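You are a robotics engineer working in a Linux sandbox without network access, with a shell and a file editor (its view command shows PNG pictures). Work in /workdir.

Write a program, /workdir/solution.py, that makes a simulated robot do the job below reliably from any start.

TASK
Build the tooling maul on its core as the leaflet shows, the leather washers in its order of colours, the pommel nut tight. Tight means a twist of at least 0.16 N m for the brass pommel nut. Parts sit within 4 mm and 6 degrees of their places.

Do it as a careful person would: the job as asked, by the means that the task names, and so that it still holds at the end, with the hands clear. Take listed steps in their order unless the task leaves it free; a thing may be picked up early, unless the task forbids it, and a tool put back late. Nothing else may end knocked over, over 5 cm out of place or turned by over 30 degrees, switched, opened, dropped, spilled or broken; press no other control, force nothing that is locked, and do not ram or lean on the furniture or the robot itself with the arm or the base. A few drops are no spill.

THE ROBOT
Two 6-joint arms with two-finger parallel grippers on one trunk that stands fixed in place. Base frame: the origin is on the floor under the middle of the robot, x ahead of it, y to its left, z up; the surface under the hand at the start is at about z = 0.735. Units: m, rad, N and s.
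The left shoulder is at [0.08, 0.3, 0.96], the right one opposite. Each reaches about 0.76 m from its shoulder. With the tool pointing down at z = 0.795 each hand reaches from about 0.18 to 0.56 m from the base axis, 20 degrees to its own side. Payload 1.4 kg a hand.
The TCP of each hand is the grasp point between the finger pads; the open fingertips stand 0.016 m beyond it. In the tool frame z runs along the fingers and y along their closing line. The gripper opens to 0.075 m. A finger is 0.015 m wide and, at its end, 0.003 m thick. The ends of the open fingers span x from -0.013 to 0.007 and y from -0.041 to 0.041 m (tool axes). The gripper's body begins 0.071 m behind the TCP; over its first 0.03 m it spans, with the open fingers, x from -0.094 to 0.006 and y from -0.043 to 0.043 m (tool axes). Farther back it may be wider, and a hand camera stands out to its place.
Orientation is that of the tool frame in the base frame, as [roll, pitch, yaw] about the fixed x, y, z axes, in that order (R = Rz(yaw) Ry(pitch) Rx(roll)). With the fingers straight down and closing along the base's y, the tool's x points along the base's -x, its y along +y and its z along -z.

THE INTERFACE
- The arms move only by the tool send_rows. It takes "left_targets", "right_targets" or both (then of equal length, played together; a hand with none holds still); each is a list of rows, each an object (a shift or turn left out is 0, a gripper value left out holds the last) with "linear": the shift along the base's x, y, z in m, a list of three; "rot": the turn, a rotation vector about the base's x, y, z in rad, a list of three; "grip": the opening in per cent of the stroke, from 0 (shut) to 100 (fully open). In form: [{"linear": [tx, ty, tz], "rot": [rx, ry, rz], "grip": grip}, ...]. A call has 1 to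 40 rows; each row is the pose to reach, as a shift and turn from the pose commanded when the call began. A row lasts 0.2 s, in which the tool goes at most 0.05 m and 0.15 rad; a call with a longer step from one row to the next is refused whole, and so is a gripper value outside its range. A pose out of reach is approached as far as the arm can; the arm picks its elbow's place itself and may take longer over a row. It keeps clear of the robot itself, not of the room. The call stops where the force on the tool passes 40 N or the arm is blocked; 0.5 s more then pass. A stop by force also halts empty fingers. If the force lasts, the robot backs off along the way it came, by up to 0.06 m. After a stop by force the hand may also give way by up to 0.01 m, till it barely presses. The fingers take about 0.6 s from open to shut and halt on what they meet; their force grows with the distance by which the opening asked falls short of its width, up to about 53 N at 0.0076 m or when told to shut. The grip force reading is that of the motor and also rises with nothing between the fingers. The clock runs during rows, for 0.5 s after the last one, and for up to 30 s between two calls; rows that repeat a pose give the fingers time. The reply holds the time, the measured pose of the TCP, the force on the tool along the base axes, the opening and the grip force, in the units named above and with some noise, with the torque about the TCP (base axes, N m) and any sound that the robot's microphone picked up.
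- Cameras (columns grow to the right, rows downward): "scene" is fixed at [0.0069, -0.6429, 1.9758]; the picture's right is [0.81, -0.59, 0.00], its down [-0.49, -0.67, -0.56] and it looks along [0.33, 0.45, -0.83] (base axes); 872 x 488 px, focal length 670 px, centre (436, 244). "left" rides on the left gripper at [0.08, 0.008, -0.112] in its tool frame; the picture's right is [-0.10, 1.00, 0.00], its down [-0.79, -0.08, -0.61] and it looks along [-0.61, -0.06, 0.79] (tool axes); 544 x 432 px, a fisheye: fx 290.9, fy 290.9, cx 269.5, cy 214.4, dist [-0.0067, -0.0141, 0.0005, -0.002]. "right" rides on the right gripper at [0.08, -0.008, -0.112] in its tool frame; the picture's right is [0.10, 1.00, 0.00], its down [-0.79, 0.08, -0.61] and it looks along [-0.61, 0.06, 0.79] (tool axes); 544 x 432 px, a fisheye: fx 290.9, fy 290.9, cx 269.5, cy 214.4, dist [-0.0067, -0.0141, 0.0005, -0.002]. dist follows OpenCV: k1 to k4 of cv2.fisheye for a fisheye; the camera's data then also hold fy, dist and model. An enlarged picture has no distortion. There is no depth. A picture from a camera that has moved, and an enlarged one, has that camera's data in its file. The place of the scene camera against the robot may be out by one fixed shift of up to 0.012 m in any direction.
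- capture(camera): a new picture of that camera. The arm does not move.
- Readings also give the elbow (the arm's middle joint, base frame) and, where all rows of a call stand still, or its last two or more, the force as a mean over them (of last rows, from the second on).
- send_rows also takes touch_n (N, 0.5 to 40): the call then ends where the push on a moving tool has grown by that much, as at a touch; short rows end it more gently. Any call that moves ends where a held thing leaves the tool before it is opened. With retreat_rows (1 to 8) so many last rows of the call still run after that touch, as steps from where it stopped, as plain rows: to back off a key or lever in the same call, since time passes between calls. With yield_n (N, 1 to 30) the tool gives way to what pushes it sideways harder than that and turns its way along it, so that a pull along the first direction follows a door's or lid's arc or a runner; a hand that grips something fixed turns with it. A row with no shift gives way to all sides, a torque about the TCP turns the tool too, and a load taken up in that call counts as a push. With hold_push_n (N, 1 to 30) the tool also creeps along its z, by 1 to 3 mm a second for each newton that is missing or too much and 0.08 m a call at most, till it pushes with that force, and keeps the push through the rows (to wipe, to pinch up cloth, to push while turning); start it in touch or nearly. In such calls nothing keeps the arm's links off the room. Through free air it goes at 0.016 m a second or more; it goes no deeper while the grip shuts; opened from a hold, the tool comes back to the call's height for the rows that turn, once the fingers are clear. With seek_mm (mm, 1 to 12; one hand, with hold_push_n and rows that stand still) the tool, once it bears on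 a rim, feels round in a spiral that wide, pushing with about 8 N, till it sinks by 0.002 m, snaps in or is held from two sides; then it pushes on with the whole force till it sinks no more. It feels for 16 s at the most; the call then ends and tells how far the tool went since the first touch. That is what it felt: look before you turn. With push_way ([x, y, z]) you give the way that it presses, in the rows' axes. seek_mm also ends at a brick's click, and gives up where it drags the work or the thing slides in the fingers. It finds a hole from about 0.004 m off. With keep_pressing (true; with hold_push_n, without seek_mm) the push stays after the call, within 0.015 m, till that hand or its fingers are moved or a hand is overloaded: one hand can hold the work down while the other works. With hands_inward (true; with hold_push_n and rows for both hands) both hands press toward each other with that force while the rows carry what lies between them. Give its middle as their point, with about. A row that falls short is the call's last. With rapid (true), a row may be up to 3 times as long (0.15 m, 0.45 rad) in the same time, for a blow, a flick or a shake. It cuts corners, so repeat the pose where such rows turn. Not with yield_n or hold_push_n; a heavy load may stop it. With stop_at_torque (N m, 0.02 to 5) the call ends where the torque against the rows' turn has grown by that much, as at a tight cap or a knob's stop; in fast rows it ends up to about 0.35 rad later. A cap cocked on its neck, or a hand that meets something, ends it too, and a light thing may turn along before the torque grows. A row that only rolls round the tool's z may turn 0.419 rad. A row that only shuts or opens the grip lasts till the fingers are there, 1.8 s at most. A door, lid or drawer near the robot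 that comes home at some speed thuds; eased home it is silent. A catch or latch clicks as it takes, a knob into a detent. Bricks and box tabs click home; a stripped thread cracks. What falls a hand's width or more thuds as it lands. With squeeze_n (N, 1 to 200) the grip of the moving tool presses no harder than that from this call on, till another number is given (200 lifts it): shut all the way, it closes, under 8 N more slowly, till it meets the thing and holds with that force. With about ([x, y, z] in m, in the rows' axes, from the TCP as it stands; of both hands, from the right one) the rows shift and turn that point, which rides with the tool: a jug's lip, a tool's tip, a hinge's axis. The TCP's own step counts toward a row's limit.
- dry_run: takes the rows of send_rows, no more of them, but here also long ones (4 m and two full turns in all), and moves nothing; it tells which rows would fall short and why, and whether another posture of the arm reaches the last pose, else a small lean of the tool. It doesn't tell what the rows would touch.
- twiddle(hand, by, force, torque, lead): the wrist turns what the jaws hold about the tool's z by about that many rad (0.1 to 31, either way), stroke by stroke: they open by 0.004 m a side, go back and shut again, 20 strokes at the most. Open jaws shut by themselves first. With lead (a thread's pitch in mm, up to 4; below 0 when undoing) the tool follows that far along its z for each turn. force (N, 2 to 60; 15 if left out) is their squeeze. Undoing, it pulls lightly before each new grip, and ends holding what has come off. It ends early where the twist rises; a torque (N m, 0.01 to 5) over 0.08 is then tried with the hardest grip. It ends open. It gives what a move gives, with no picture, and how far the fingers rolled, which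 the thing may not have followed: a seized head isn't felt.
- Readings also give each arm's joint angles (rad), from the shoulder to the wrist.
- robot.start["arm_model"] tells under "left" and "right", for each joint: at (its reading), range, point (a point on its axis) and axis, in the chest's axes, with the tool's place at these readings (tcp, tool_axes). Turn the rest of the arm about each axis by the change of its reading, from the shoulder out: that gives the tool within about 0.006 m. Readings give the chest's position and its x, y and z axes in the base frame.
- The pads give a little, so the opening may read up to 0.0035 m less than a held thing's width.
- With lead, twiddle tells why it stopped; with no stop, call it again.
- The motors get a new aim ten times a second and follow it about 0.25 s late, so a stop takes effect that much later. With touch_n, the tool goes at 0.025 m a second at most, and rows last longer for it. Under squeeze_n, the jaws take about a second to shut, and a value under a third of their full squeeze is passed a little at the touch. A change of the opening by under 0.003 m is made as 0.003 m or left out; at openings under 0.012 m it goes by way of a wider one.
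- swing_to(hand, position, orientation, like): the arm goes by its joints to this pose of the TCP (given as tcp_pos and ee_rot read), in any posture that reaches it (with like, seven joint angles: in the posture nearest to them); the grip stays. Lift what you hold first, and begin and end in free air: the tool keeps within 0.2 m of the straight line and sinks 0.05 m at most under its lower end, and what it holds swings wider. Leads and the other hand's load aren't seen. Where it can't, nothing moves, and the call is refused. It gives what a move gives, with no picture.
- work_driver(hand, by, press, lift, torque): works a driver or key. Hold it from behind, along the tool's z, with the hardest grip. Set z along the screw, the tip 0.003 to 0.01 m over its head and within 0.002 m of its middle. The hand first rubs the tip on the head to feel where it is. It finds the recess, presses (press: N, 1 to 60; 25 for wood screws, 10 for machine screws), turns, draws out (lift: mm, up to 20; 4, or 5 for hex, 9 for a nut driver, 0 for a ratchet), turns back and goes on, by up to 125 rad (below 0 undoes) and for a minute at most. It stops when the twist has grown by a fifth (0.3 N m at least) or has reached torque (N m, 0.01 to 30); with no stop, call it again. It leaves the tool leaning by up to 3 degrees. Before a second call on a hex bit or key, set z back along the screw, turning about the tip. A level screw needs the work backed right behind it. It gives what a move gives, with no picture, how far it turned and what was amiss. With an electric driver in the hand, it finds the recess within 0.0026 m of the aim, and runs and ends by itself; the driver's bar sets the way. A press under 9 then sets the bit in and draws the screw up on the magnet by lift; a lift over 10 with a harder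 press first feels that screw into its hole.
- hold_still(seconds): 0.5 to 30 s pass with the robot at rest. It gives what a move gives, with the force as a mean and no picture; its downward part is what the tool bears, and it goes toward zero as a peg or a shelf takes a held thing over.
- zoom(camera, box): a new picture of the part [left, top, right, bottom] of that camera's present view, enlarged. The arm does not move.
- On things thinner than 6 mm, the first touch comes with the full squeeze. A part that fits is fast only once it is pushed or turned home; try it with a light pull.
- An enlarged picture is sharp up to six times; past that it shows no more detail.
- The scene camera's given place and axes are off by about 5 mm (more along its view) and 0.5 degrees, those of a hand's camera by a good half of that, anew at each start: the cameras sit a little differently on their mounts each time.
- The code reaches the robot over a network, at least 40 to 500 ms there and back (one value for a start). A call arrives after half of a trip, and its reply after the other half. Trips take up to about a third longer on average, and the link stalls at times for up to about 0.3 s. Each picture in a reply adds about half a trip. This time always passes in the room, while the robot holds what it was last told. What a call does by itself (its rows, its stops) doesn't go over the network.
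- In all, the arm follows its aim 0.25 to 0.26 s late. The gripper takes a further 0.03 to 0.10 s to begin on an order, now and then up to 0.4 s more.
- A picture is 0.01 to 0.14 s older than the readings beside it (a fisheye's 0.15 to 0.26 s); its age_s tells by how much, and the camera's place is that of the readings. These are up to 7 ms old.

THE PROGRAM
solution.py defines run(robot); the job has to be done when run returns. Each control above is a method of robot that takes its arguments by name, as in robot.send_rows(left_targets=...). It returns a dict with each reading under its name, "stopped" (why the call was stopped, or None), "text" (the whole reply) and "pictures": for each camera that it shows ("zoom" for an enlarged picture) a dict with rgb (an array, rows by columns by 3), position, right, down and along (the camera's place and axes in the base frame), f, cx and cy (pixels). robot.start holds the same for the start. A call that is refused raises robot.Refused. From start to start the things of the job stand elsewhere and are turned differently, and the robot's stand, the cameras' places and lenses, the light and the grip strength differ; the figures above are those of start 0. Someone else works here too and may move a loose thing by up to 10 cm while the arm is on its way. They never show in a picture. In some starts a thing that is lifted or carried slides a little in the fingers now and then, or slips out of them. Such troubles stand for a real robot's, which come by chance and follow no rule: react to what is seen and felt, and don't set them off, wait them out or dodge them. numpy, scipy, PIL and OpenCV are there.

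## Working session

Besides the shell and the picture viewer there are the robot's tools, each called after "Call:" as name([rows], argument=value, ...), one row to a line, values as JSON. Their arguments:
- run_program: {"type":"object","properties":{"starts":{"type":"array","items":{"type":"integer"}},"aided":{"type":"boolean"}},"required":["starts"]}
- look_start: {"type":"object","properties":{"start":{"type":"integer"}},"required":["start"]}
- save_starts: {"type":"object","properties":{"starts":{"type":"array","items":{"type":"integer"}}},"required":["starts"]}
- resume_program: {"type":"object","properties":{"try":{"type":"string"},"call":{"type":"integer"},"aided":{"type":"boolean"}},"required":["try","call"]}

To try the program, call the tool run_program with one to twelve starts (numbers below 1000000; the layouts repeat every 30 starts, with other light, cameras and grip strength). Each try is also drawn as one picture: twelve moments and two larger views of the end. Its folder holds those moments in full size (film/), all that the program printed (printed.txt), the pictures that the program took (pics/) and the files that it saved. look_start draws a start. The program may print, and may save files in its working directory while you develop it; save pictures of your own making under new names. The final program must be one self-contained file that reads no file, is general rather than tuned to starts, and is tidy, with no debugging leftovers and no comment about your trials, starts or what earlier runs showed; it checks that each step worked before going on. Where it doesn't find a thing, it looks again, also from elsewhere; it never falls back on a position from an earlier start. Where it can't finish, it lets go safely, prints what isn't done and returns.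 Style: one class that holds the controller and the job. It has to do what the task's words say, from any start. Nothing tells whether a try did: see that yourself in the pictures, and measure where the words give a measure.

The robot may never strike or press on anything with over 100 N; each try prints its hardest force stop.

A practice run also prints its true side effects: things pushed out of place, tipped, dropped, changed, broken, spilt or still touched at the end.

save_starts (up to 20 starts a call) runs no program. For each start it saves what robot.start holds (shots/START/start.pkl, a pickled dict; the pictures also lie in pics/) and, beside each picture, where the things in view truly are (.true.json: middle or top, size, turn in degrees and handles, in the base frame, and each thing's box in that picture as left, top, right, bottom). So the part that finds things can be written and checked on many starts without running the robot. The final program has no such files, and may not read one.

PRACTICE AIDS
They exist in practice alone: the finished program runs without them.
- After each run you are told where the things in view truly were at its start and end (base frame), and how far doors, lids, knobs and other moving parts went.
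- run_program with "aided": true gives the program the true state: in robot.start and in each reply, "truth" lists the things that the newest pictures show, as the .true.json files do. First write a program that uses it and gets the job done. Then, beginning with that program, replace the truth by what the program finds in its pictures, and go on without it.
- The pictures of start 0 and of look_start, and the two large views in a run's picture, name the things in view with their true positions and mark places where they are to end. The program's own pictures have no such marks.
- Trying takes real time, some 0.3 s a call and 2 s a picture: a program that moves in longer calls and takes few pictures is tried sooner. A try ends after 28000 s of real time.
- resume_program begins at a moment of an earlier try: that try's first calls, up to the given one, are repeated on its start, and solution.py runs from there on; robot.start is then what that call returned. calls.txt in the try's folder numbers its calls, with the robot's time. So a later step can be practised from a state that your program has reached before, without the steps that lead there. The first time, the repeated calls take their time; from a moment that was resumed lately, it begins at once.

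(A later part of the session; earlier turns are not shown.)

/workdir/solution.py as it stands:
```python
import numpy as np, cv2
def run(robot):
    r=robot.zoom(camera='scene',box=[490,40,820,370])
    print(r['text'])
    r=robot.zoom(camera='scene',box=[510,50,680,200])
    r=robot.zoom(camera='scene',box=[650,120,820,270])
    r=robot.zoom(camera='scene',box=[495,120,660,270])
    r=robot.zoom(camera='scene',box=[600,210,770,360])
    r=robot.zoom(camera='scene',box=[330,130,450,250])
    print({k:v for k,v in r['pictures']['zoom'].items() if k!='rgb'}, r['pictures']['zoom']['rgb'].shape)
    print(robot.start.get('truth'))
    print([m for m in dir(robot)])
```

```bash
cd /workdir; ls -R runs/004_start6; head -c 1500 runs/004_start6/printed.txt; cat runs/004_start6/calls.txt; cat runs/004_start6/pics/*zoom.json
```

```text
runs/004_start6:
calls.txt
film
film.png
pics
printed.txt
solution.py

runs/004_start6/film:
00_0s.png
01_0s.png
02_0s.png
03_0s.png
04_0s.png
05_0s.png
06_1s.png
07_1s.png
08_1s.png
09_1s.png
10_1s.png
11_1s.png

runs/004_start6/pics:
000_left.json
000_left.png
000_right.json
000_right.png
000_scene.json
000_scene.png
001_zoom.json
001_zoom.png
002_zoom.json
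002_zoom.png
003_zoom.json
003_zoom.png
004_zoom.json
004_zoom.png
005_zoom.json
005_zoom.png
006_zoom.json
006_zoom.png
1.48 times; it has an f, cx and cy of its own
{'position': array([ 0.2899, -0.5754,  1.6712]), 'right': array([ 0.8939, -0.4482,  0.    ]), 'down': array([-0.3823, -0.7625, -0.5219]), 'along': array([ 0.2339,  0.4666, -0.853 ]), 'f': 2522.8, 'cx': 623.1, 'cy': 463.6, 'age_s': 0.097} (488, 872, 3)
[{'name': 'cream maul head', 'centre': [0.476, 0.082, 0.777], 'size': [0.055, 0.054, 0.066], 'yaw': -59.0, 'tilt': 0, 'foot_top_z': [0.744, 0.81]}, {'name': 'brass guard', 'centre': [0.624, -0.181, 0.75], 'size': [0.048, 0.048, 0.012], 'yaw': 149.0, 'tilt': 0, 'foot_top_z': [0.744, 0.756]}, {'name': 'black leather washer', 'centre': [0.351, -0.134, 0.748], 'size': [0.034, 0.034, 0.008], 'yaw': -22.0, 'tilt': 0, 'foot_top_z': [0.744, 0.752]}, {'name': 'burgundy leather washer', 'centre': [0.573, -0.381, 0.748], 'size': [0.034, 0.034, 0.008], 'yaw': 137.0, 'tilt': 0, 'foot_top_z': [0.744, 0.752]}, {'name': 'tan leather washer', 'centre': [0.489, 0.32, 0.748], 'size': [0.034, 0.034, 0.008], 'yaw': 23.0, 'tilt': 0, 'foot_top_z': [0.744, 0.752]}, {'name': 'tan leather washer', 'centre': [0.548, -0.242, 0.748], 'size': [0.034, 0.034, 0.008], 'yaw': 158.0, 'tilt': 0, 'foot_top_z': [0.744, 0.752]}, {'name': 'tan leather washer', 'centre': [0.478, -0.123, 0.748], 'size': [0.034, 0.034, 0.008], 'yaw': -13.0, 'tilt': 0, 'foot_top_z': [0.744, 0.752]}, {'name': 'burgundy leather washer', 'centre': [0.34, -0.289, 0.748], 'size': [0.034, 0.034, 0.008], 'yaw': -103.0, 'tilt': 0, 'foot_top_z': [0.7441 0.1 s zoom
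2 0.3 s zoom
3 0.5 s zoom
4 0.7 s zoom
5 0.9 s zoom
6 1.1 s zoom
{"position": [0.2899, -0.5754, 1.6712], "right": [0.8939, -0.4482, 0.0], "down": [-0.3823, -0.7625, -0.5219], "along": [0.2339, 0.4666, -0.853], "f": 917.4, "cx": 227.2, "cy": 301.7, "age_s": 0.062}{"position": [0.2899, -0.5754, 1.6712], "right": [0.8939, -0.4482, 0.0], "down": [-0.3823, -0.7625, -0.5219], "along": [0.2339, 0.4666, -0.853], "f": 2018.2, "cx": -81.3, "cy": 631.1, "age_s": 0.118}{"position": [0.2899, -0.5754, 1.6712], "right": [0.8939, -0.4482, 0.0], "down": [-0.3823, -0.7625, -0.5219], "along": [0.2339, 0.4666, -0.853], "f": 2018.2, "cx": -536.7, "cy": 403.4, "age_s": 0.108}{"position": [0.2899, -0.5754, 1.6712], "right": [0.8939, -0.4482, 0.0], "down": [-0.3823, -0.7625, -0.5219], "along": [0.2339, 0.4666, -0.853], "f": 2018.2, "cx": -24.3, "cy": 403.4, "age_s": 0.108}{"position": [0.2899, -0.5754, 1.6712], "right": [0.8939, -0.4482, 0.0], "down": [-0.3823, -0.7625, -0.5219], "along": [0.2339, 0.4666, -0.853], "f": 2018.2, "cx": -374.1, "cy": 110.6, "age_s": 0.097}{"position": [0.2899, -0.5754, 1.6712], "right": [0.8939, -0.4482, 0.0], "down": [-0.3823, -0.7625, -0.5219], "along": [0.2339, 0.4666, -0.853], "f": 2522.8, "cx": 623.1, "cy": 463.6, "age_s": 0.097}
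```

```bash
cd /workdir; python3 -c "
import cv2,numpy as np
I=[cv2.imread(f'runs/004_start6/pics/00{i}_zoom.png') for i in range(1,7)]
cv2.imwrite('tmp/z.png',np.vstack([np.hstack(I[i:i+2]) for i in (0,2,4)]))"
```

```text
(no output)
```

View /workdir/tmp/z.png

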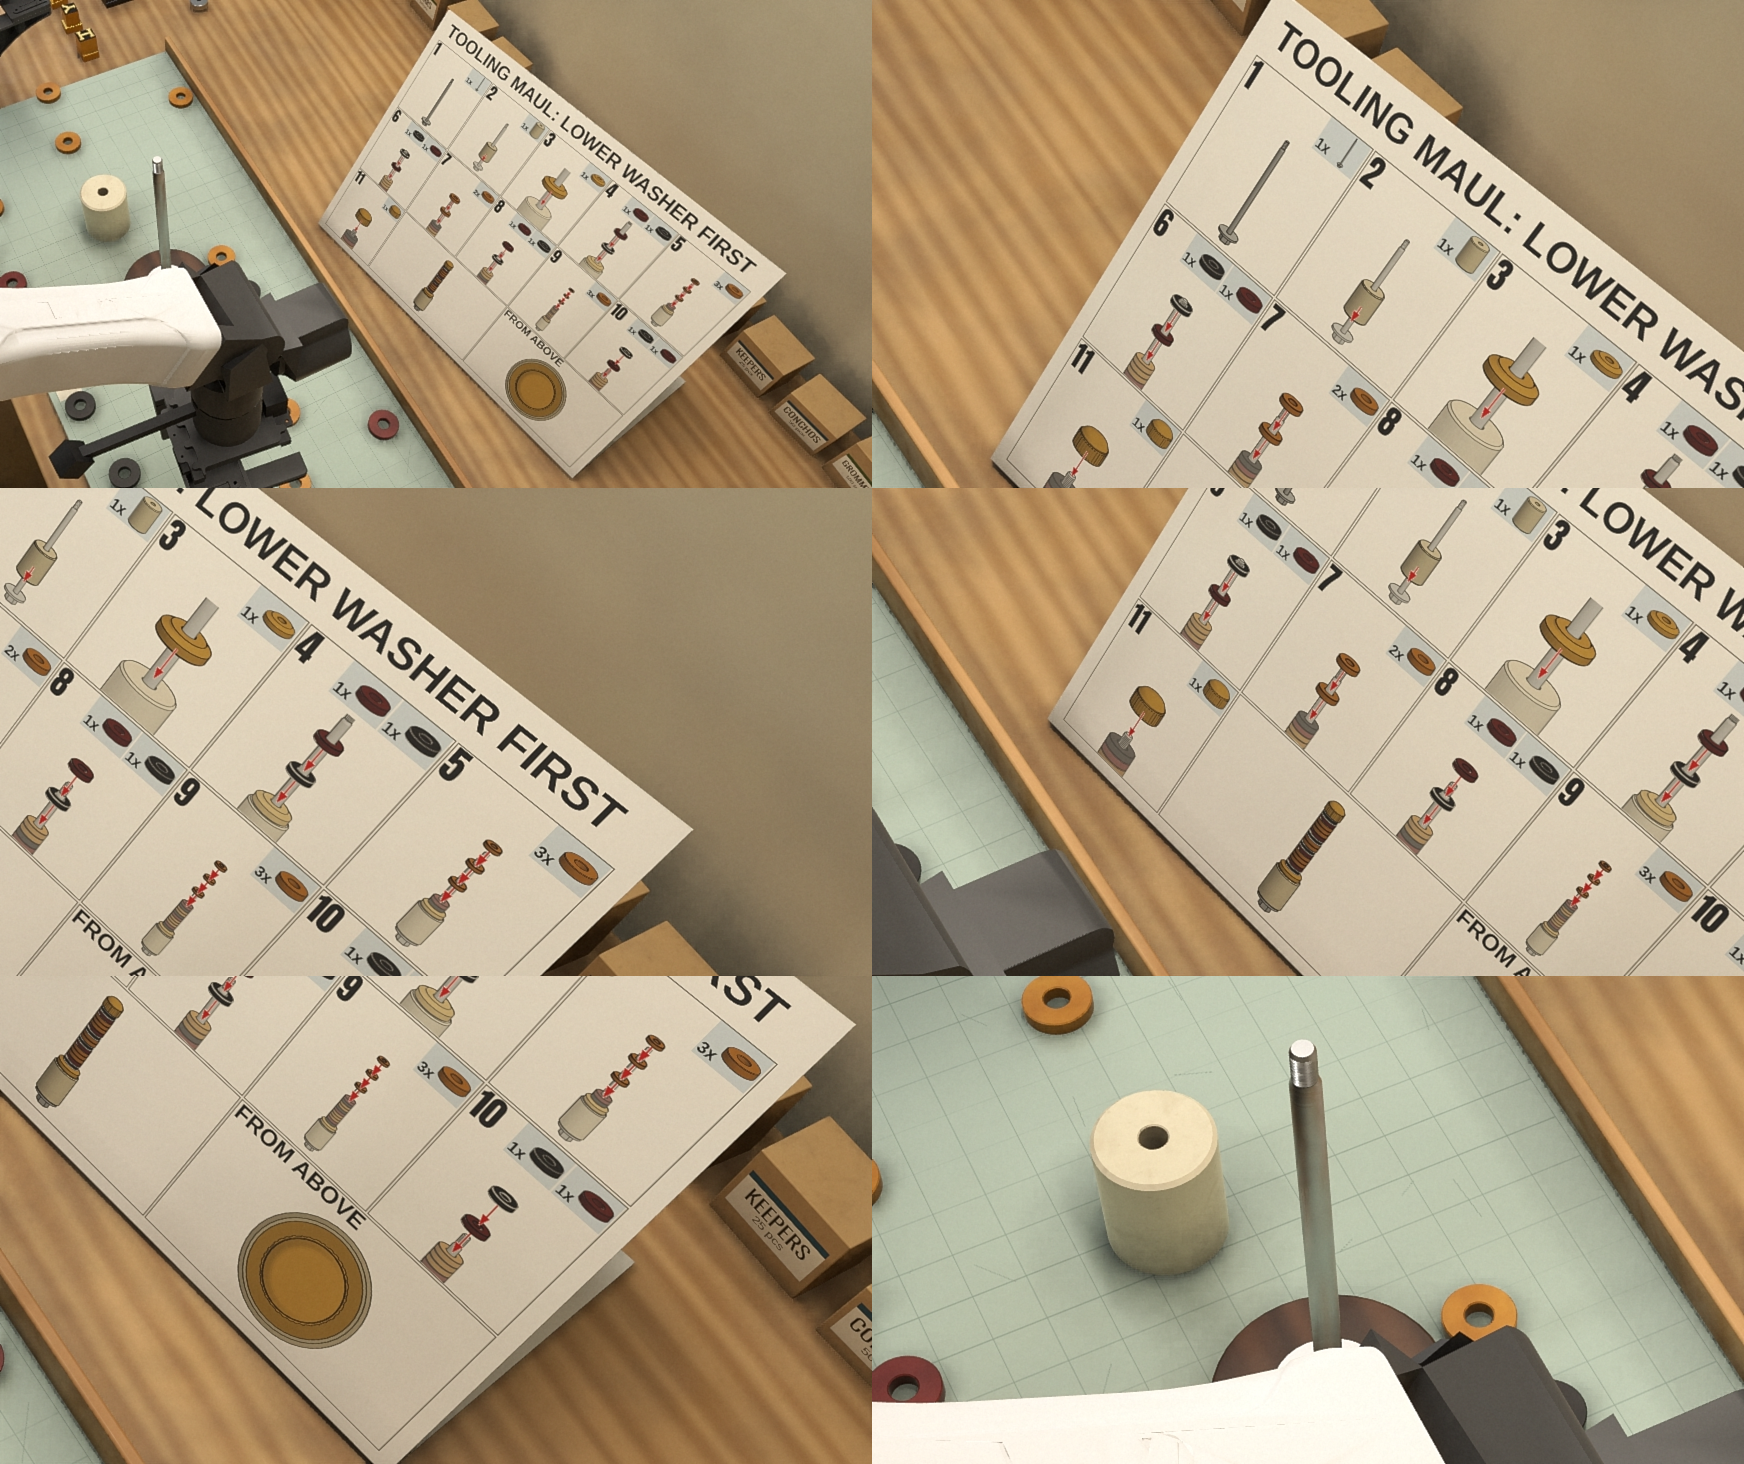

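View /workdir/runs/004_start6/film.png

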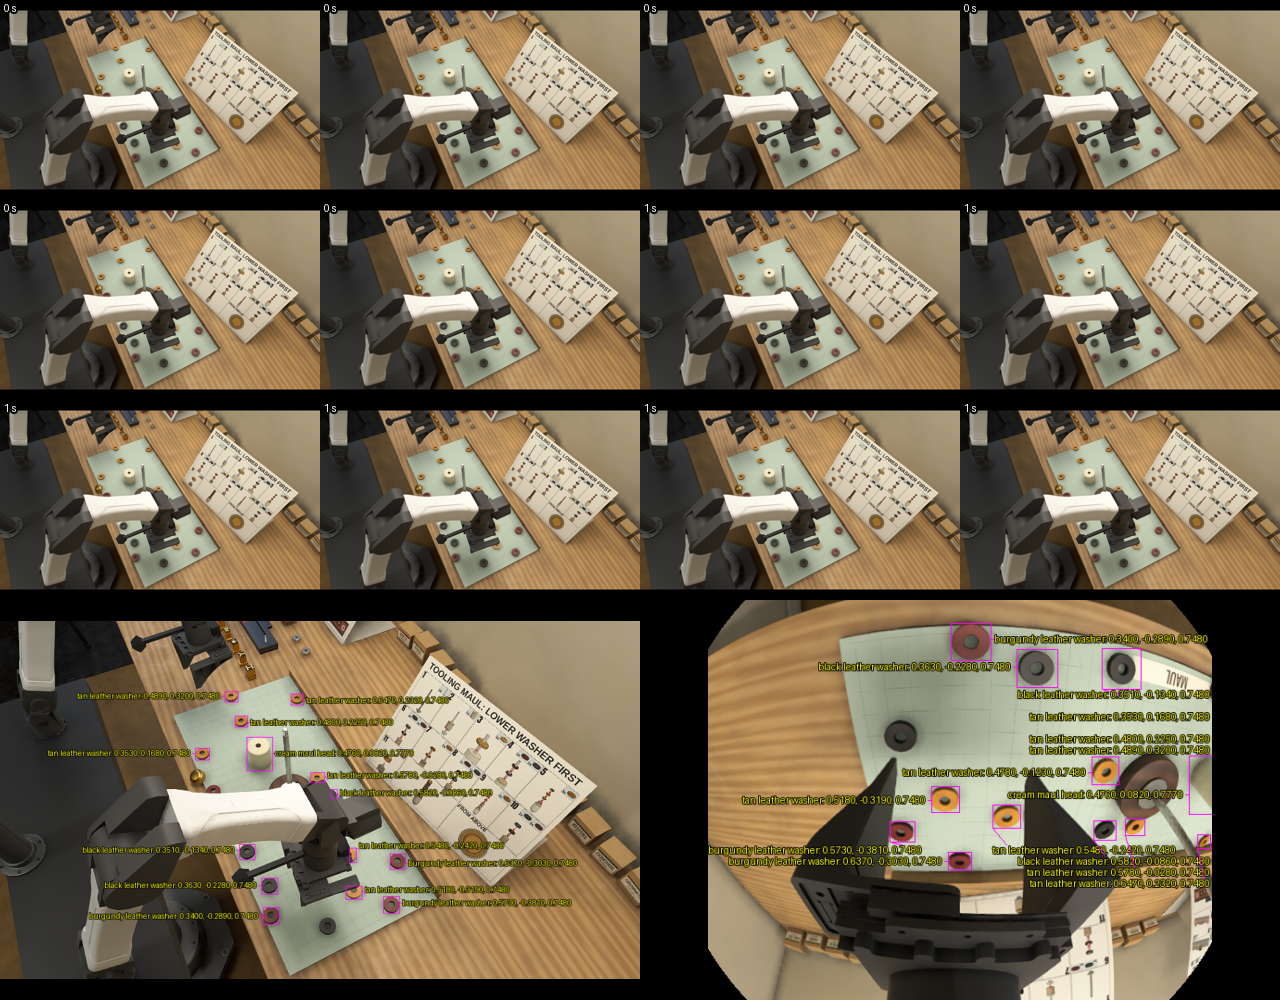

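```bash
cd /workdir; cat > tmp/t2.py <<'E'
import json,glob,collections, numpy as np, pickle, cv2
from scipy.spatial.transform import Rotation as Ro
from scipy.optimize import least_squares
np.set_printoptions(precision=3,suppress=True,linewidth=200)
allr=[]
for s in range(30):
    T=json.load(open(f'shots/{s}/pics/000_scene.true.json'))['things']
    P=np.array([t['centre'] for t in T])
    r=np.minimum(np.hypot(P[:,0]-.06,P[:,1]-.3),np.hypot(P[:,0]-.06,P[:,1]+.3))
    allr+=list(r)
    d=np.linalg.norm(P[:,None,:2]-P[None,:,:2],axis=2)+np.eye(len(P))
    print(s,''.join({'cream':'H','brass':'G','black':'k','burgundy':'b','tan':'t'}[t['name'].split()[0]] for t in T), np.sort(r)[[0,-3,-2,-1]], 'head',r[0].round(3),'mind',d.min().round(3))
print(np.percentile(allr,[0,5,25,50,75,90,95,99,100]))
E
python3 tmp/t2.py
```

```text
0 HGkbtttbkttkbttt [0.298 0.57  0.574 0.594] head 0.477 mind 0.068
1 HGkbtttbkttkbttt [0.332 0.602 0.611 0.631] head 0.574 mind 0.064
2 HGkbtttbkttkbttt [0.308 0.631 0.64  0.651] head 0.471 mind 0.051
3 HGkbtttbkttkbttt [0.254 0.571 0.583 0.598] head 0.254 mind 0.063
4 HGkbtttbkttkbttt [0.293 0.579 0.622 0.631] head 0.456 mind 0.069
5 HGkbtttbkttkbttt [0.334 0.588 0.595 0.61 ] head 0.595 mind 0.06
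6 HGkbtttbkttkbttt [0.28  0.577 0.585 0.591] head 0.47 mind 0.058
7 HGkbtttbkttkbttt [0.263 0.562 0.578 0.632] head 0.357 mind 0.06
8 HGkbtttbkttkbttt [0.266 0.6   0.61  0.63 ] head 0.63 mind 0.07
9 HGkbtttbkttkbttt [0.281 0.574 0.588 0.589] head 0.418 mind 0.062
10 HGkbtttbkttkbttt [0.337 0.589 0.616 0.629] head 0.519 mind 0.063
11 HGkbtttbkttkbttt [0.276 0.529 0.536 0.577] head 0.433 mind 0.071
12 HGkbtttbkttkbttt [0.289 0.585 0.585 0.643] head 0.435 mind 0.068
13 HGkbtttbkttkbttt [0.32  0.572 0.601 0.602] head 0.601 mind 0.065
14 HGkbtttbkttkbttt [0.267 0.565 0.618 0.647] head 0.618 mind 0.065
15 HGkbtttbkttkbttt [0.319 0.576 0.61  0.637] head 0.459 mind 0.066
16 HGkbtttbkttkbttt [0.285 0.557 0.562 0.618] head 0.618 mind 0.056
17 HGkbtttbkttkbttt [0.258 0.572 0.572 0.638] head 0.446 mind 0.064
18 HGkbtttbkttkbttt [0.344 0.62  0.638 0.639] head 0.527 mind 0.054
19 HGkbtttbkttkbttt [0.273 0.56  0.592 0.609] head 0.553 mind 0.057
20 HGkbtttbkttkbttt [0.276 0.547 0.559 0.611] head 0.545 mind 0.058
21 HGkbtttbkttkbttt [0.294 0.585 0.592 0.632] head 0.395 mind 0.056
22 HGkbtttbkttkbttt [0.31  0.619 0.64  0.647] head 0.31 mind 0.07
23 HGkbtttbkttkbttt [0.281 0.561 0.581 0.62 ] head 0.509 mind 0.065
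24 HGkbtttbkttkbttt [0.2   0.632 0.71  0.714] head 0.422 mind 0.066
25 HGkbtttbkttkbttt [0.272 0.571 0.574 0.577] head 0.556 mind 0.064
26 HGkbtttbkttkbttt [0.312 0.574 0.578 0.609] head 0.533 mind 0.052
27 HGkbtttbkttkbttt [0.277 0.591 0.594 0.597] head 0.475 mind 0.074
28 HGkbtttbkttkbttt [0.264 0.603 0.618 0.638] head 0.638 mind 0.059
29 HGkbtttbkttkbttt [0.29  0.538 0.566 0.611] head 0.461 mind 0.066
[0.2   0.288 0.371 0.446 0.55  0.595 0.619 0.644 0.714]
```

```bash
cd /workdir; cat > tmp/kin.py <<'E'
import numpy as np, pickle
from scipy.spatial.transform import Rotation as Ro
from scipy.optimize import least_squares
np.set_printoptions(precision=3,suppress=True,linewidth=200)
class Arm:
    def __init__(s,m,chest=(0,0,.96)):
        k=[0,1,3,4,5,6]
        s.at=np.array(m['at'])[k]; s.rng=np.array(m['range'])[k]; s.pt=np.array(m['point'])[k]+chest; s.ax=np.array(m['axis'])[k]
        s.ax/=np.linalg.norm(s.ax,axis=1)[:,None]
        s.tcp=np.array(m['tcp'])+chest; s.R=Ro.from_matrix(np.array(m['tool_axes']).T).as_matrix()
    def fk(s,q,full=False):
        R=np.eye(3); t=np.zeros(3); P=[];A=[]
        for i in range(6):
            P.append(R@s.pt[i]+t);A.append(R@s.ax[i])
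            r=Ro.from_rotvec(s.ax[i]*(q[i]-s.at[i])).as_matrix()
            t=t+R@(s.pt[i]-r@s.pt[i]); R=R@r
        if full: return R@s.tcp+t,R@s.R,np.array(P),np.array(A)
        return R@s.tcp+t,R@s.R
    def ik(s,p,R,q=None):
        q=s.at.copy() if q is None else q.copy()
        for i in range(60):
            pp,RR,P,A=s.fk(q,True)
            e=np.r_[p-pp,.2*Ro.from_matrix(R@RR.T).as_rotvec()]
            if np.linalg.norm(e)<1e-5: break
            J=np.vstack([np.cross(A,pp-P).T,.2*A.T])
            dq=np.linalg.solve(J.T@J+1e-4*np.eye(6),J.T@e)
            dq*=min(1,.4/np.abs(dq).max())
            q=np.clip(q+dq,s.rng[:,0],s.rng[:,1])
        return q,np.linalg.norm(e)
def tool(yaw,tilt):
    c,s=np.cos(tilt),np.sin(tilt)
    return Ro.from_euler('z',yaw).as_matrix()@np.array([[-c,0,-s],[0,1,0],[s,0,-c]]).T
if __name__=='__main__':
    d=pickle.load(open('shots/0/start.pkl','rb'))
    a=Arm(d['arm_model']['left'])
    for z in (.755,.80,.85,.9,1.0,1.06):
        for t in (0,20,30,35,40,45,50,60,90):
            ok=[r for r in np.arange(.15,.8,.01) if a.ik(np.array([.06+r,.3,z]),tool(0,np.radians(t)))[1]<1e-3]
            print(z,t,(round(min(ok),2),round(max(ok),2)) if ok else None,end=' | ')
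        print()
E
python3 tmp/kin.py | sed 's/np.float64//g'
cat > tmp/pnp.py <<'E'
import json, numpy as np, pickle, cv2
from scipy.spatial.transform import Rotation as Ro
from scipy.optimize import least_squares
np.set_printoptions(precision=1,suppress=True,linewidth=200)
def proj(c,R,p,X):
    v=(X-p)@R; r=np.hypot(v[:,0],v[:,1]); th=np.arctan2(r,v[:,2]); k=c['dist']
    td=th*(1+k[0]*th**2+k[1]*th**4+k[2]*th**6+k[3]*th**8)
    return np.c_[c['cx']+c['f']*td*v[:,0]/r,c['cy']+c['fy']*td*v[:,1]/r]
ang=np.linspace(0,2*np.pi,36)
for s in range(12):
  d=pickle.load(open(f'shots/{s}/start.pkl','rb'))
  for h in('left','right'):
    c=d['pictures'][h]; T=[t for t in json.load(open(f'shots/{s}/pics/000_{h}.true.json'))['things'] if 'box' in t and t['tilt']==0 and 'wash' in t['name']]
    R0=np.c_[c['right'],c['down'],c['along']]
    X=np.array([t['centre'] for t in T]); U=np.array([[(t['box'][0]+t['box'][2])/2,(t['box'][1]+t['box'][3])/2] for t in T])
    if len(T)<5: continue
    f=lambda x:(proj(c,Ro.from_rotvec(x[:3]).as_matrix()@R0,c['position']+x[3:],X)-U).ravel()
    o=least_squares(f,np.zeros(6),loss='soft_l1')
    Rr=Ro.from_rotvec(o.x[:3]).as_matrix()
    tcp=np.array(d[h+'_tcp_pos']); dt=c['position']+o.x[3:]+Rr@(tcp-c['position'])-tcp
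    print(s,h,len(T),np.degrees(o.x[:3]),o.x[3:]*1e3,'tcp',dt*1e3,np.abs(o.fun).mean().round(2),c['cx'],c['cy'],c['dist'][0].round(4))
E
python3 tmp/pnp.py
```

```text
0.755 0 ((0.15), (0.49)) | 0.755 20 ((0.15), (0.57)) | 0.755 30 ((0.19), (0.61)) | 0.755 35 ((0.21), (0.63)) | 0.755 40 ((0.23), (0.65)) | 0.755 45 ((0.25), (0.67)) | 0.755 50 ((0.26), (0.69)) | 0.755 60 ((0.32), (0.72)) | 0.755 90 ((0.58), (0.75)) | 
0.8 0 ((0.15), (0.48)) | 0.8 20 ((0.15), (0.57)) | 0.8 30 ((0.15), (0.61)) | 0.8 35 ((0.18), (0.63)) | 0.8 40 ((0.21), (0.65)) | 0.8 45 ((0.24), (0.67)) | 0.8 50 ((0.26), (0.69)) | 0.8 60 ((0.3), (0.72)) | 0.8 90 ((0.56), (0.76)) | 
0.85 0 ((0.15), (0.47)) | 0.85 20 ((0.15), (0.56)) | 0.85 30 ((0.15), (0.6)) | 0.85 35 ((0.15), (0.62)) | 0.85 40 ((0.15), (0.64)) | 0.85 45 ((0.15), (0.66)) | 0.85 50 ((0.21), (0.68)) | 0.85 60 ((0.28), (0.72)) | 0.85 90 ((0.53), (0.77)) | 
0.9 0 ((0.15), (0.45)) | 0.9 20 ((0.15), (0.54)) | 0.9 30 ((0.15), (0.59)) | 0.9 35 ((0.15), (0.61)) | 0.9 40 ((0.15), (0.63)) | 0.9 45 ((0.15), (0.65)) | 0.9 50 ((0.15), (0.67)) | 0.9 60 ((0.18), (0.71)) | 0.9 90 ((0.47), (0.77)) | 
1.0 0 ((0.15), (0.35)) | 1.0 20 ((0.15), (0.49)) | 1.0 30 ((0.15), (0.54)) | 1.0 35 ((0.15), (0.56)) | 1.0 40 ((0.15), (0.59)) | 1.0 45 ((0.15), (0.61)) | 1.0 50 ((0.15), (0.64)) | 1.0 60 ((0.15), (0.68)) | 1.0 90 ((0.24), (0.77)) | 
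1.06 0 None | 1.06 20 ((0.15), (0.43)) | 1.06 30 ((0.15), (0.5)) | 1.06 35 ((0.15), (0.52)) | 1.06 40 ((0.15), (0.55)) | 1.06 45 ((0.15), (0.58)) | 1.06 50 ((0.15), (0.6)) | 1.06 60 ((0.15), (0.65)) | 1.06 90 ((0.21), (0.75)) | 
0 left 12 [-0.   0.1  1.3] [ 3.6 -0.1  2.2] tcp [3.6 1.6 2.1] 0.28 269.5 214.4 -0.0067
0 right 10 [-0.6  3.8 -4.3] [9.2 9.2 8.5] tcp [1.8 2.2 3.2] 0.33 269.5 214.4 -0.0067
1 left 12 [-1.5  0.2  2.2] [0.4 0.1 3.3] tcp [0.4 0.2 3.3] 0.35 269.5 214.4 -0.0067
1 right 12 [-1.9 -1.7 -2.6] [-0.6  6.2 -3.9] tcp [ 2.8 -1.1 -1.5] 0.61 269.5 214.4 -0.0067
2 left 7 [-1.4  2.   3.2] [ 4.2 -3.   5.7] tcp [ 0.7 -1.4  3.1] 0.12 269.5 214.4 -0.0067
2 right 10 [1.1 5.1 2.4] [11.9 -6.   3.5] tcp [ 1.3 -0.6 -3.1] 0.31 269.5 214.4 -0.0067
3 left 13 [-1.  -0.6  5.2] [ 0.3 -4.4 -3.1] tcp [ 1.9  1.1 -2.2] 0.92 269.5 214.4 -0.0067
3 right 11 [-0.5 -0.9  0.9] [ 2.9  0.1 -4.6] tcp [ 4.5  0.3 -3.4] 0.28 269.5 214.4 -0.0067
4 left 13 [ 0.   0.4 -1.2] [ 1.7  1.5 -0.7] tcp [ 0.8 -0.1 -1.2] 0.24 269.5 214.4 -0.0067
4 right 12 [-0.5  3.  -0.8] [3.4 2.6 7.4] tcp [-2.4  0.6  3.4] 0.42 269.5 214.4 -0.0067
5 left 13 [ 1.8 -0.1 -3.1] [ 2.7 -3.1 -1.2] tcp [ 2.4 -3.9 -1.4] 0.26 269.5 214.4 -0.0067
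5 right 13 [1.  1.5 2.5] [ 2.6 -4.6  5.2] tcp [-0.9  0.9  3.3] 0.33 269.5 214.4 -0.0067
6 left 12 [ 0.9 -0.2  5.5] [-10.8  -8.5   5. ] tcp [-10.1   0.8   5.1] 0.46 269.5 214.4 -0.0067
6 right 14 [-0.1 -0.4 -7. ] [-1.5  8.   2.7] tcp [ 0.  -2.   3.2] 0.61 269.5 214.4 -0.0067
7 left 12 [ 1.1 -0.3 -2.4] [-1.7  3.8 -1.2] tcp [-1.5  2.6 -0.9] 0.78 269.5 214.4 -0.0067
7 right 13 [-1.6  2.7  0. ] [7.3 6.  7.1] tcp [2.  2.8 3.2] 0.32 269.5 214.4 -0.0067
8 left 11 [ 1.7  0.8 -0.3] [-2.  -4.2  7.1] tcp [-3.7 -1.3  5.7] 0.29 269.5 214.4 -0.0067
8 right 11 [-1.3  0.8  0.3] [ 0.6 -0.9  2.9] tcp [-1.  -3.   1.6] 0.15 269.5 214.4 -0.0067
9 left 13 [-1.7  1.2  1. ] [2.4 2.1 3.2] tcp [0.4 0.3 1.9] 1.22 269.5 214.4 -0.0067
9 right 10 [-0.1  1.8  4.1] [ 5.7 -6.   2.2] tcp [ 1.4 -0.6 -0.2] 0.42 269.5 214.4 -0.0067
10 left 13 [-1.4 -3.6  1.5] [-7.4  2.6 -5.8] tcp [-0.3  2.  -0.4] 0.34 269.5 214.4 -0.0067
10 right 12 [ 1.   3.7 -3.7] [5.1 0.4 8.8] tcp [-1.8 -2.5  4.1] 0.33 269.5 214.4 -0.0067
11 left 12 [ 0.9  1.1 -4.9] [ 5.  4. -1.] tcp [ 1.8 -0.9 -2.7] 0.43 269.5 214.4 -0.0067
11 right 11 [-0.6  2.5 -2.9] [7.3 4.8 0.2] tcp [ 2.6 -0.3 -3.3] 0.58 269.5 214.4 -0.0067
```

```bash
cd /workdir; cat > tmp/base.py <<'E'
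import numpy as np, cv2, time, pickle
from scipy.spatial.transform import Rotation as Ro
np.set_printoptions(precision=4,suppress=True,linewidth=200)
def tool(yaw,tilt):
    c,s=np.cos(tilt),np.sin(tilt)
    return Ro.from_euler('z',yaw).as_matrix()@np.array([[-c,0,-s],[0,1,0],[s,0,-c]]).T
class B:
    def __init__(s,robot,cmd=None):
        s.robot=robot; s.r=robot.start; s.log=[]
        s.cmd={h:s.pose(h) for h in('left','right')}
        if cmd: s.cmd.update(cmd)
    def pose(s,h): return np.array(s.r[h+'_tcp_pos']),Ro.from_euler('xyz',s.r[h+'_ee_rot']).as_matrix()
    def rows(s,h,p,R,n):
        p0,R0=s.cmd[h]; rv=Ro.from_matrix(R@R0.T).as_rotvec()
        return [dict(linear=list(map(float,(p-p0)*k/n)),rot=list(map(float,rv*k/n))) for k in range(1,n+1)]
    def go(s,T,grip=None,step=.03,hold=0,**kw):
        n=1
        for h,(p,R) in T.items():
            p0,R0=s.cmd[h]; n=max(n,int(np.ceil(np.linalg.norm(p-p0)/step)),int(np.ceil(Ro.from_matrix(R@R0.T).magnitude()/.12)))
        a={}
        for h,(p,R) in T.items():
            p=np.array(p,float); rows=s.rows(h,p,R,n); rows+=[dict(rows[-1]) for _ in range(hold)]
            if grip is not None:
                for r in rows: r['grip']=grip
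            a[h+'_targets']=rows; s.cmd[h]=(p,R)
        t=time.time()
        s.r=s.robot.send_rows(**a,**kw)
        for h in T:
            p,R=s.pose(h); print('go',h,s.cmd[h][0],'err mm',(p-s.cmd[h][0])*1e3,'deg',np.degrees(Ro.from_matrix(R@s.cmd[h][1].T).as_rotvec()).round(2),'F',s.r[h+'_contact_force'],'w',s.r[h+'_grip_width'],s.r['stopped'],list(s.r.get('pictures',{})),s.r['time_s'],round(time.time()-t,1))
        return s.r
E
cat tmp/base.py > solution.py; cat >> solution.py <<'E'
def run(robot):
    b=B(robot)
    r=b.go({'left':([.36,.42,1.02],tool(0.3,.7)),'right':([.36,-.42,1.02],tool(-.3,.7))})
    print(r['text'])
    t=time.time();r=robot.capture(camera='scene');print(r['text'],time.time()-t)
    t=time.time();r=robot.zoom(camera='scene',box=[310,135,490,255]);print(r['text'],time.time()-t)
    r=b.go({'left':([.47,.06,1.03],tool(-.6,.7)),'right':([.45,-.12,1.03],tool(.7,.7))})
    for h in('left','right'):
        t=time.time();r=robot.capture(camera=h);print(time.time()-t)
        t=time.time();r=robot.zoom(camera=h,box=[172,134,372,294]);print(time.time()-t,{k:v for k,v in r['pictures']['zoom'].items() if k!='rgb'},r['pictures']['zoom']['rgb'].shape)
    r=robot.capture(camera='scene')
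    r=robot.hold_still(seconds=.5);print(r['text'])
    r=robot.dry_run(left_targets=[dict(linear=[.1,0,0]),dict(linear=[.3,0,0])]);print(r['text'])
E
```

```text
(no output)
```

Call:
run_program(starts=[6])

```text
start 6: the program ran to its end; ended at 8 s after 11 calls; force stops 0; side effects: none; picture: runs/005_start6/film.png
truly, at the start (base frame, m): cream maul head middle [0.476, 0.082, 0.777], turned -59.0 degrees; brass guard middle [0.624, -0.181, 0.75], turned 149.0 degrees; black leather washer middle [0.351, -0.134, 0.748], turned -22.0 degrees; burgundy leather washer middle [0.573, -0.381, 0.748], turned 137.0 degrees; tan leather washer middle [0.489, 0.32, 0.748], turned 23.0 degrees; tan leather washer middle [0.548, -0.242, 0.748], turned 158.0 degrees; tan leather washer middle [0.478, -0.123, 0.748], turned -13.0 degrees; burgundy leather washer middle [0.34, -0.289, 0.748], turned -103.0 degrees; black leather washer middle [0.582, -0.086, 0.748], turned 132.0 degrees; tan leather washer middle [0.578, -0.028, 0.748], turned 66.0 degrees; tan leather washer middle [0.48, 0.225, 0.748], turned 163.0 degrees; black leather washer middle [0.363, -0.228, 0.748], turned -142.0 degrees; burgundy leather washer middle [0.637, -0.303, 0.748], turned 179.0 degrees; tan leather washer middle [0.647, 0.232, 0.748], turned 178.0 degrees; tan leather washer middle [0.518, -0.319, 0.748], turned 60.0 degrees; tan leather washer middle [0.353, 0.168, 0.748], turned -48.0 degrees
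truly, at the end (base frame, m): cream maul head middle [0.476, 0.082, 0.777], turned -59.0 degrees; brass guard middle [0.624, -0.181, 0.75], turned 149.0 degrees; black leather washer middle [0.351, -0.134, 0.748], turned -22.0 degrees; burgundy leather washer middle [0.573, -0.381, 0.748], turned 137.0 degrees; tan leather washer middle [0.489, 0.32, 0.748], turned 23.0 degrees; tan leather washer middle [0.548, -0.242, 0.748], turned 158.0 degrees; tan leather washer middle [0.478, -0.123, 0.748], turned -13.0 degrees; burgundy leather washer middle [0.34, -0.289, 0.748], turned -103.0 degrees; black leather washer middle [0.582, -0.086, 0.748], turned 132.0 degrees; tan leather washer middle [0.578, -0.028, 0.748], turned 66.0 degrees; tan leather washer middle [0.48, 0.225, 0.748], turned 163.0 degrees; black leather washer middle [0.363, -0.228, 0.748], turned -142.0 degrees; burgundy leather washer middle [0.637, -0.303, 0.748], turned 179.0 degrees; tan leather washer middle [0.647, 0.232, 0.748], turned 178.0 degrees; tan leather washer middle [0.518, -0.319, 0.748], turned 60.0 degrees; tan leather washer middle [0.353, 0.168, 0.748], turned -48.0 degrees
997, 0.716, 1.506, -0.077]
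left_elbow: [0.0169, 0.2809, 1.2149]
right_tcp_pos: [0.3591, -0.4206, 1.0193]
right_ee_rot: [-3.138, 0.691, 2.838]
right_contact_force: [2.3, -0.7, 1.4]
right_wrist_torque: [-0.02, 0.05, -0.03]
right_grip_width: 0.0749
right_gripper_force: 0.1
right_joint angles: [-0.403, -0.26, 0.0, 2.002, 0.71, 1.511, -0.077]
right_elbow: [0.0161, -0.2809, 1.2151]
left joints allow a turn about the tool's z of: [2.094, -2.269]
right joints allow a turn about the tool's z of: [2.269, -2.094]
chest position: [0.0001, -0.0001, 0.9598]
chest axes: [[1.0, 0.0, 0.0], [0.0, 1.0, 0.0], [0.0, 0.0, 1.0]]
taken 0.4448583126068115
4.07 times; it has an f, cx and cy of its own 0.35265254974365234
go left [0.47 0.06 1.03] err mm [ 0.5 -0.4  1.6] deg [-0.26 -0.1   0.64] F [-5.3, 3.0, -4.0] w 0.0749 None [] 5.7 0.7
go right [ 0.45 -0.12  1.03] err mm [-0.4 -0.5  0.2] deg [ 0.06 -0.18 -0.14] F [-4.7, -2.1, -2.0] w 0.0749 None [] 5.7 0.7
0.49495816230773926
0.4089348316192627 {'position': array([0.3662, 0.14  , 1.0652]), 'right': array([0.6143, 0.7868, 0.0591]), 'down': array([ 0.1296, -0.1745,  0.9761]), 'along': array([ 0.7783, -0.5919, -0.2092]), 'f': 737.7, 'cx': 264.2, 'cy': 272.9, 'age_s': 0.176} (544, 544, 3)
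0.6887357234954834
0.4739644527435303 {'position': array([ 0.3535, -0.213 ,  1.0646]), 'right': array([-0.6959,  0.7152, -0.064 ]), 'down': array([0.1073, 0.1916, 0.9756]), 'along': array([ 0.71  ,  0.6721, -0.2102]), 'f': 737.7, 'cx': 264.2, 'cy': 272.9, 'age_s': 0.171} (544, 544, 3)
time_s: 7.8
left_tcp_pos: [0.4707, 0.0595, 1.0319]
left_ee_rot: [-3.136, 0.704, 2.555]
left_contact_force: [-3.2, 2.1, -0.9]
left_mean force: [-3.68, 1.79, -2.12]
left_wrist_torque: [0.02, -0.06, 0.05]
left_grip_width: 0.0749
left_gripper_force: 0.1
left_joint angles: [0.517, 0.325, 0.0, 1.354, 0.761, 1.522, -0.052]
left_elbow: [0.1511, 0.248, 1.2099]
right_tcp_pos: [0.4498, -0.1204, 1.0306]
right_ee_rot: [-3.14, 0.703, -2.443]
right_contact_force: [-3.3, -1.2, -1.8]
right_mean force: [-3.17, -1.21, -1.79]
right_wrist_torque: [0.03, 0.01, -0.02]
right_grip_width: 0.0749
right_gripper_force: 0.0
right_joint angles: [0.379, 0.154, 0.0, 1.567, 0.742, 1.368, -0.248]
right_elbow: [0.1161, -0.278, 1.221]
chest position: [0.0001, -0.0001, 0.9598]
chest axes: [[1.0, 0.0, 0.0], [0.0, 1.0, 0.0], [0.0, 0.0, 1.0]]
left hand would fall short: row 2 (row 2: the arm can't take that pose from this posture; short by 0.192 m and 0.0 rad; no clear posture reaches the last pose from here)
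```

```bash
cd /workdir; head -8 runs/005_start6/printed.txt; grep -n -i "command\|aim" runs/005_start6/printed.txt; ls runs/005_start6/pics; cat > tmp/cat.py <<'E'
import sys,cv2,numpy as np
# usage: cat.py out cols height files...
out,cols,H=sys.argv[1],int(sys.argv[2]),int(sys.argv[3]); I=[]
for f in sys.argv[4:]:
    im=cv2.imread(f); im=cv2.resize(im,(int(im.shape[1]*H/im.shape[0]),H),interpolation=cv2.INTER_AREA)
    cv2.putText(im,f.split('/')[-1][:-4],(4,16),0,.5,(0,255,255),1); I.append(im)
rows=[np.hstack(I[i:i+cols]) for i in range(0,len(I),cols)]; W=max(r.shape[1] for r in rows)
cv2.imwrite(out,np.vstack([np.pad(r,((0,0),(0,W-r.shape[1]),(0,0))) for r in rows]))
E
P=runs/005_start6/pics; python3 tmp/cat.py tmp/z.png 2 488 $P/*[1-9]_*.png $P/010*.png 2>/dev/null || python3 tmp/cat.py tmp/z.png 2 488 $P/*[1-9]_*.png
```

```text
go left [0.36 0.42 1.02] err mm [-0.8  0.8 -0.1] deg [-0.24  0.53  0.38] F [3.4, 1.7, 2.2] w 0.0749 None [] 2.0 0.4
go right [ 0.36 -0.42  1.02] err mm [-0.9 -0.6 -0.7] deg [ 0.    0.54 -0.34] F [2.3, -0.7, 1.4] w 0.0749 None [] 2.0 0.4
time_s: 2.0
left_tcp_pos: [0.3592, 0.4208, 1.0199]
left_ee_rot: [-3.14, 0.69, -2.834]
left_contact_force: [3.4, 1.7, 2.2]
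left_wrist_torque: [0.01, -0.02, 0.05]
left_grip_width: 0.0749
000_left.json
000_left.png
000_right.json
000_right.png
000_scene.json
000_scene.png
002_scene.json
002_scene.png
003_zoom.json
003_zoom.png
005_left.json
005_left.png
006_zoom.json
006_zoom.png
007_right.json
007_right.png
008_zoom.json
008_zoom.png
009_scene.json
009_scene.png
```

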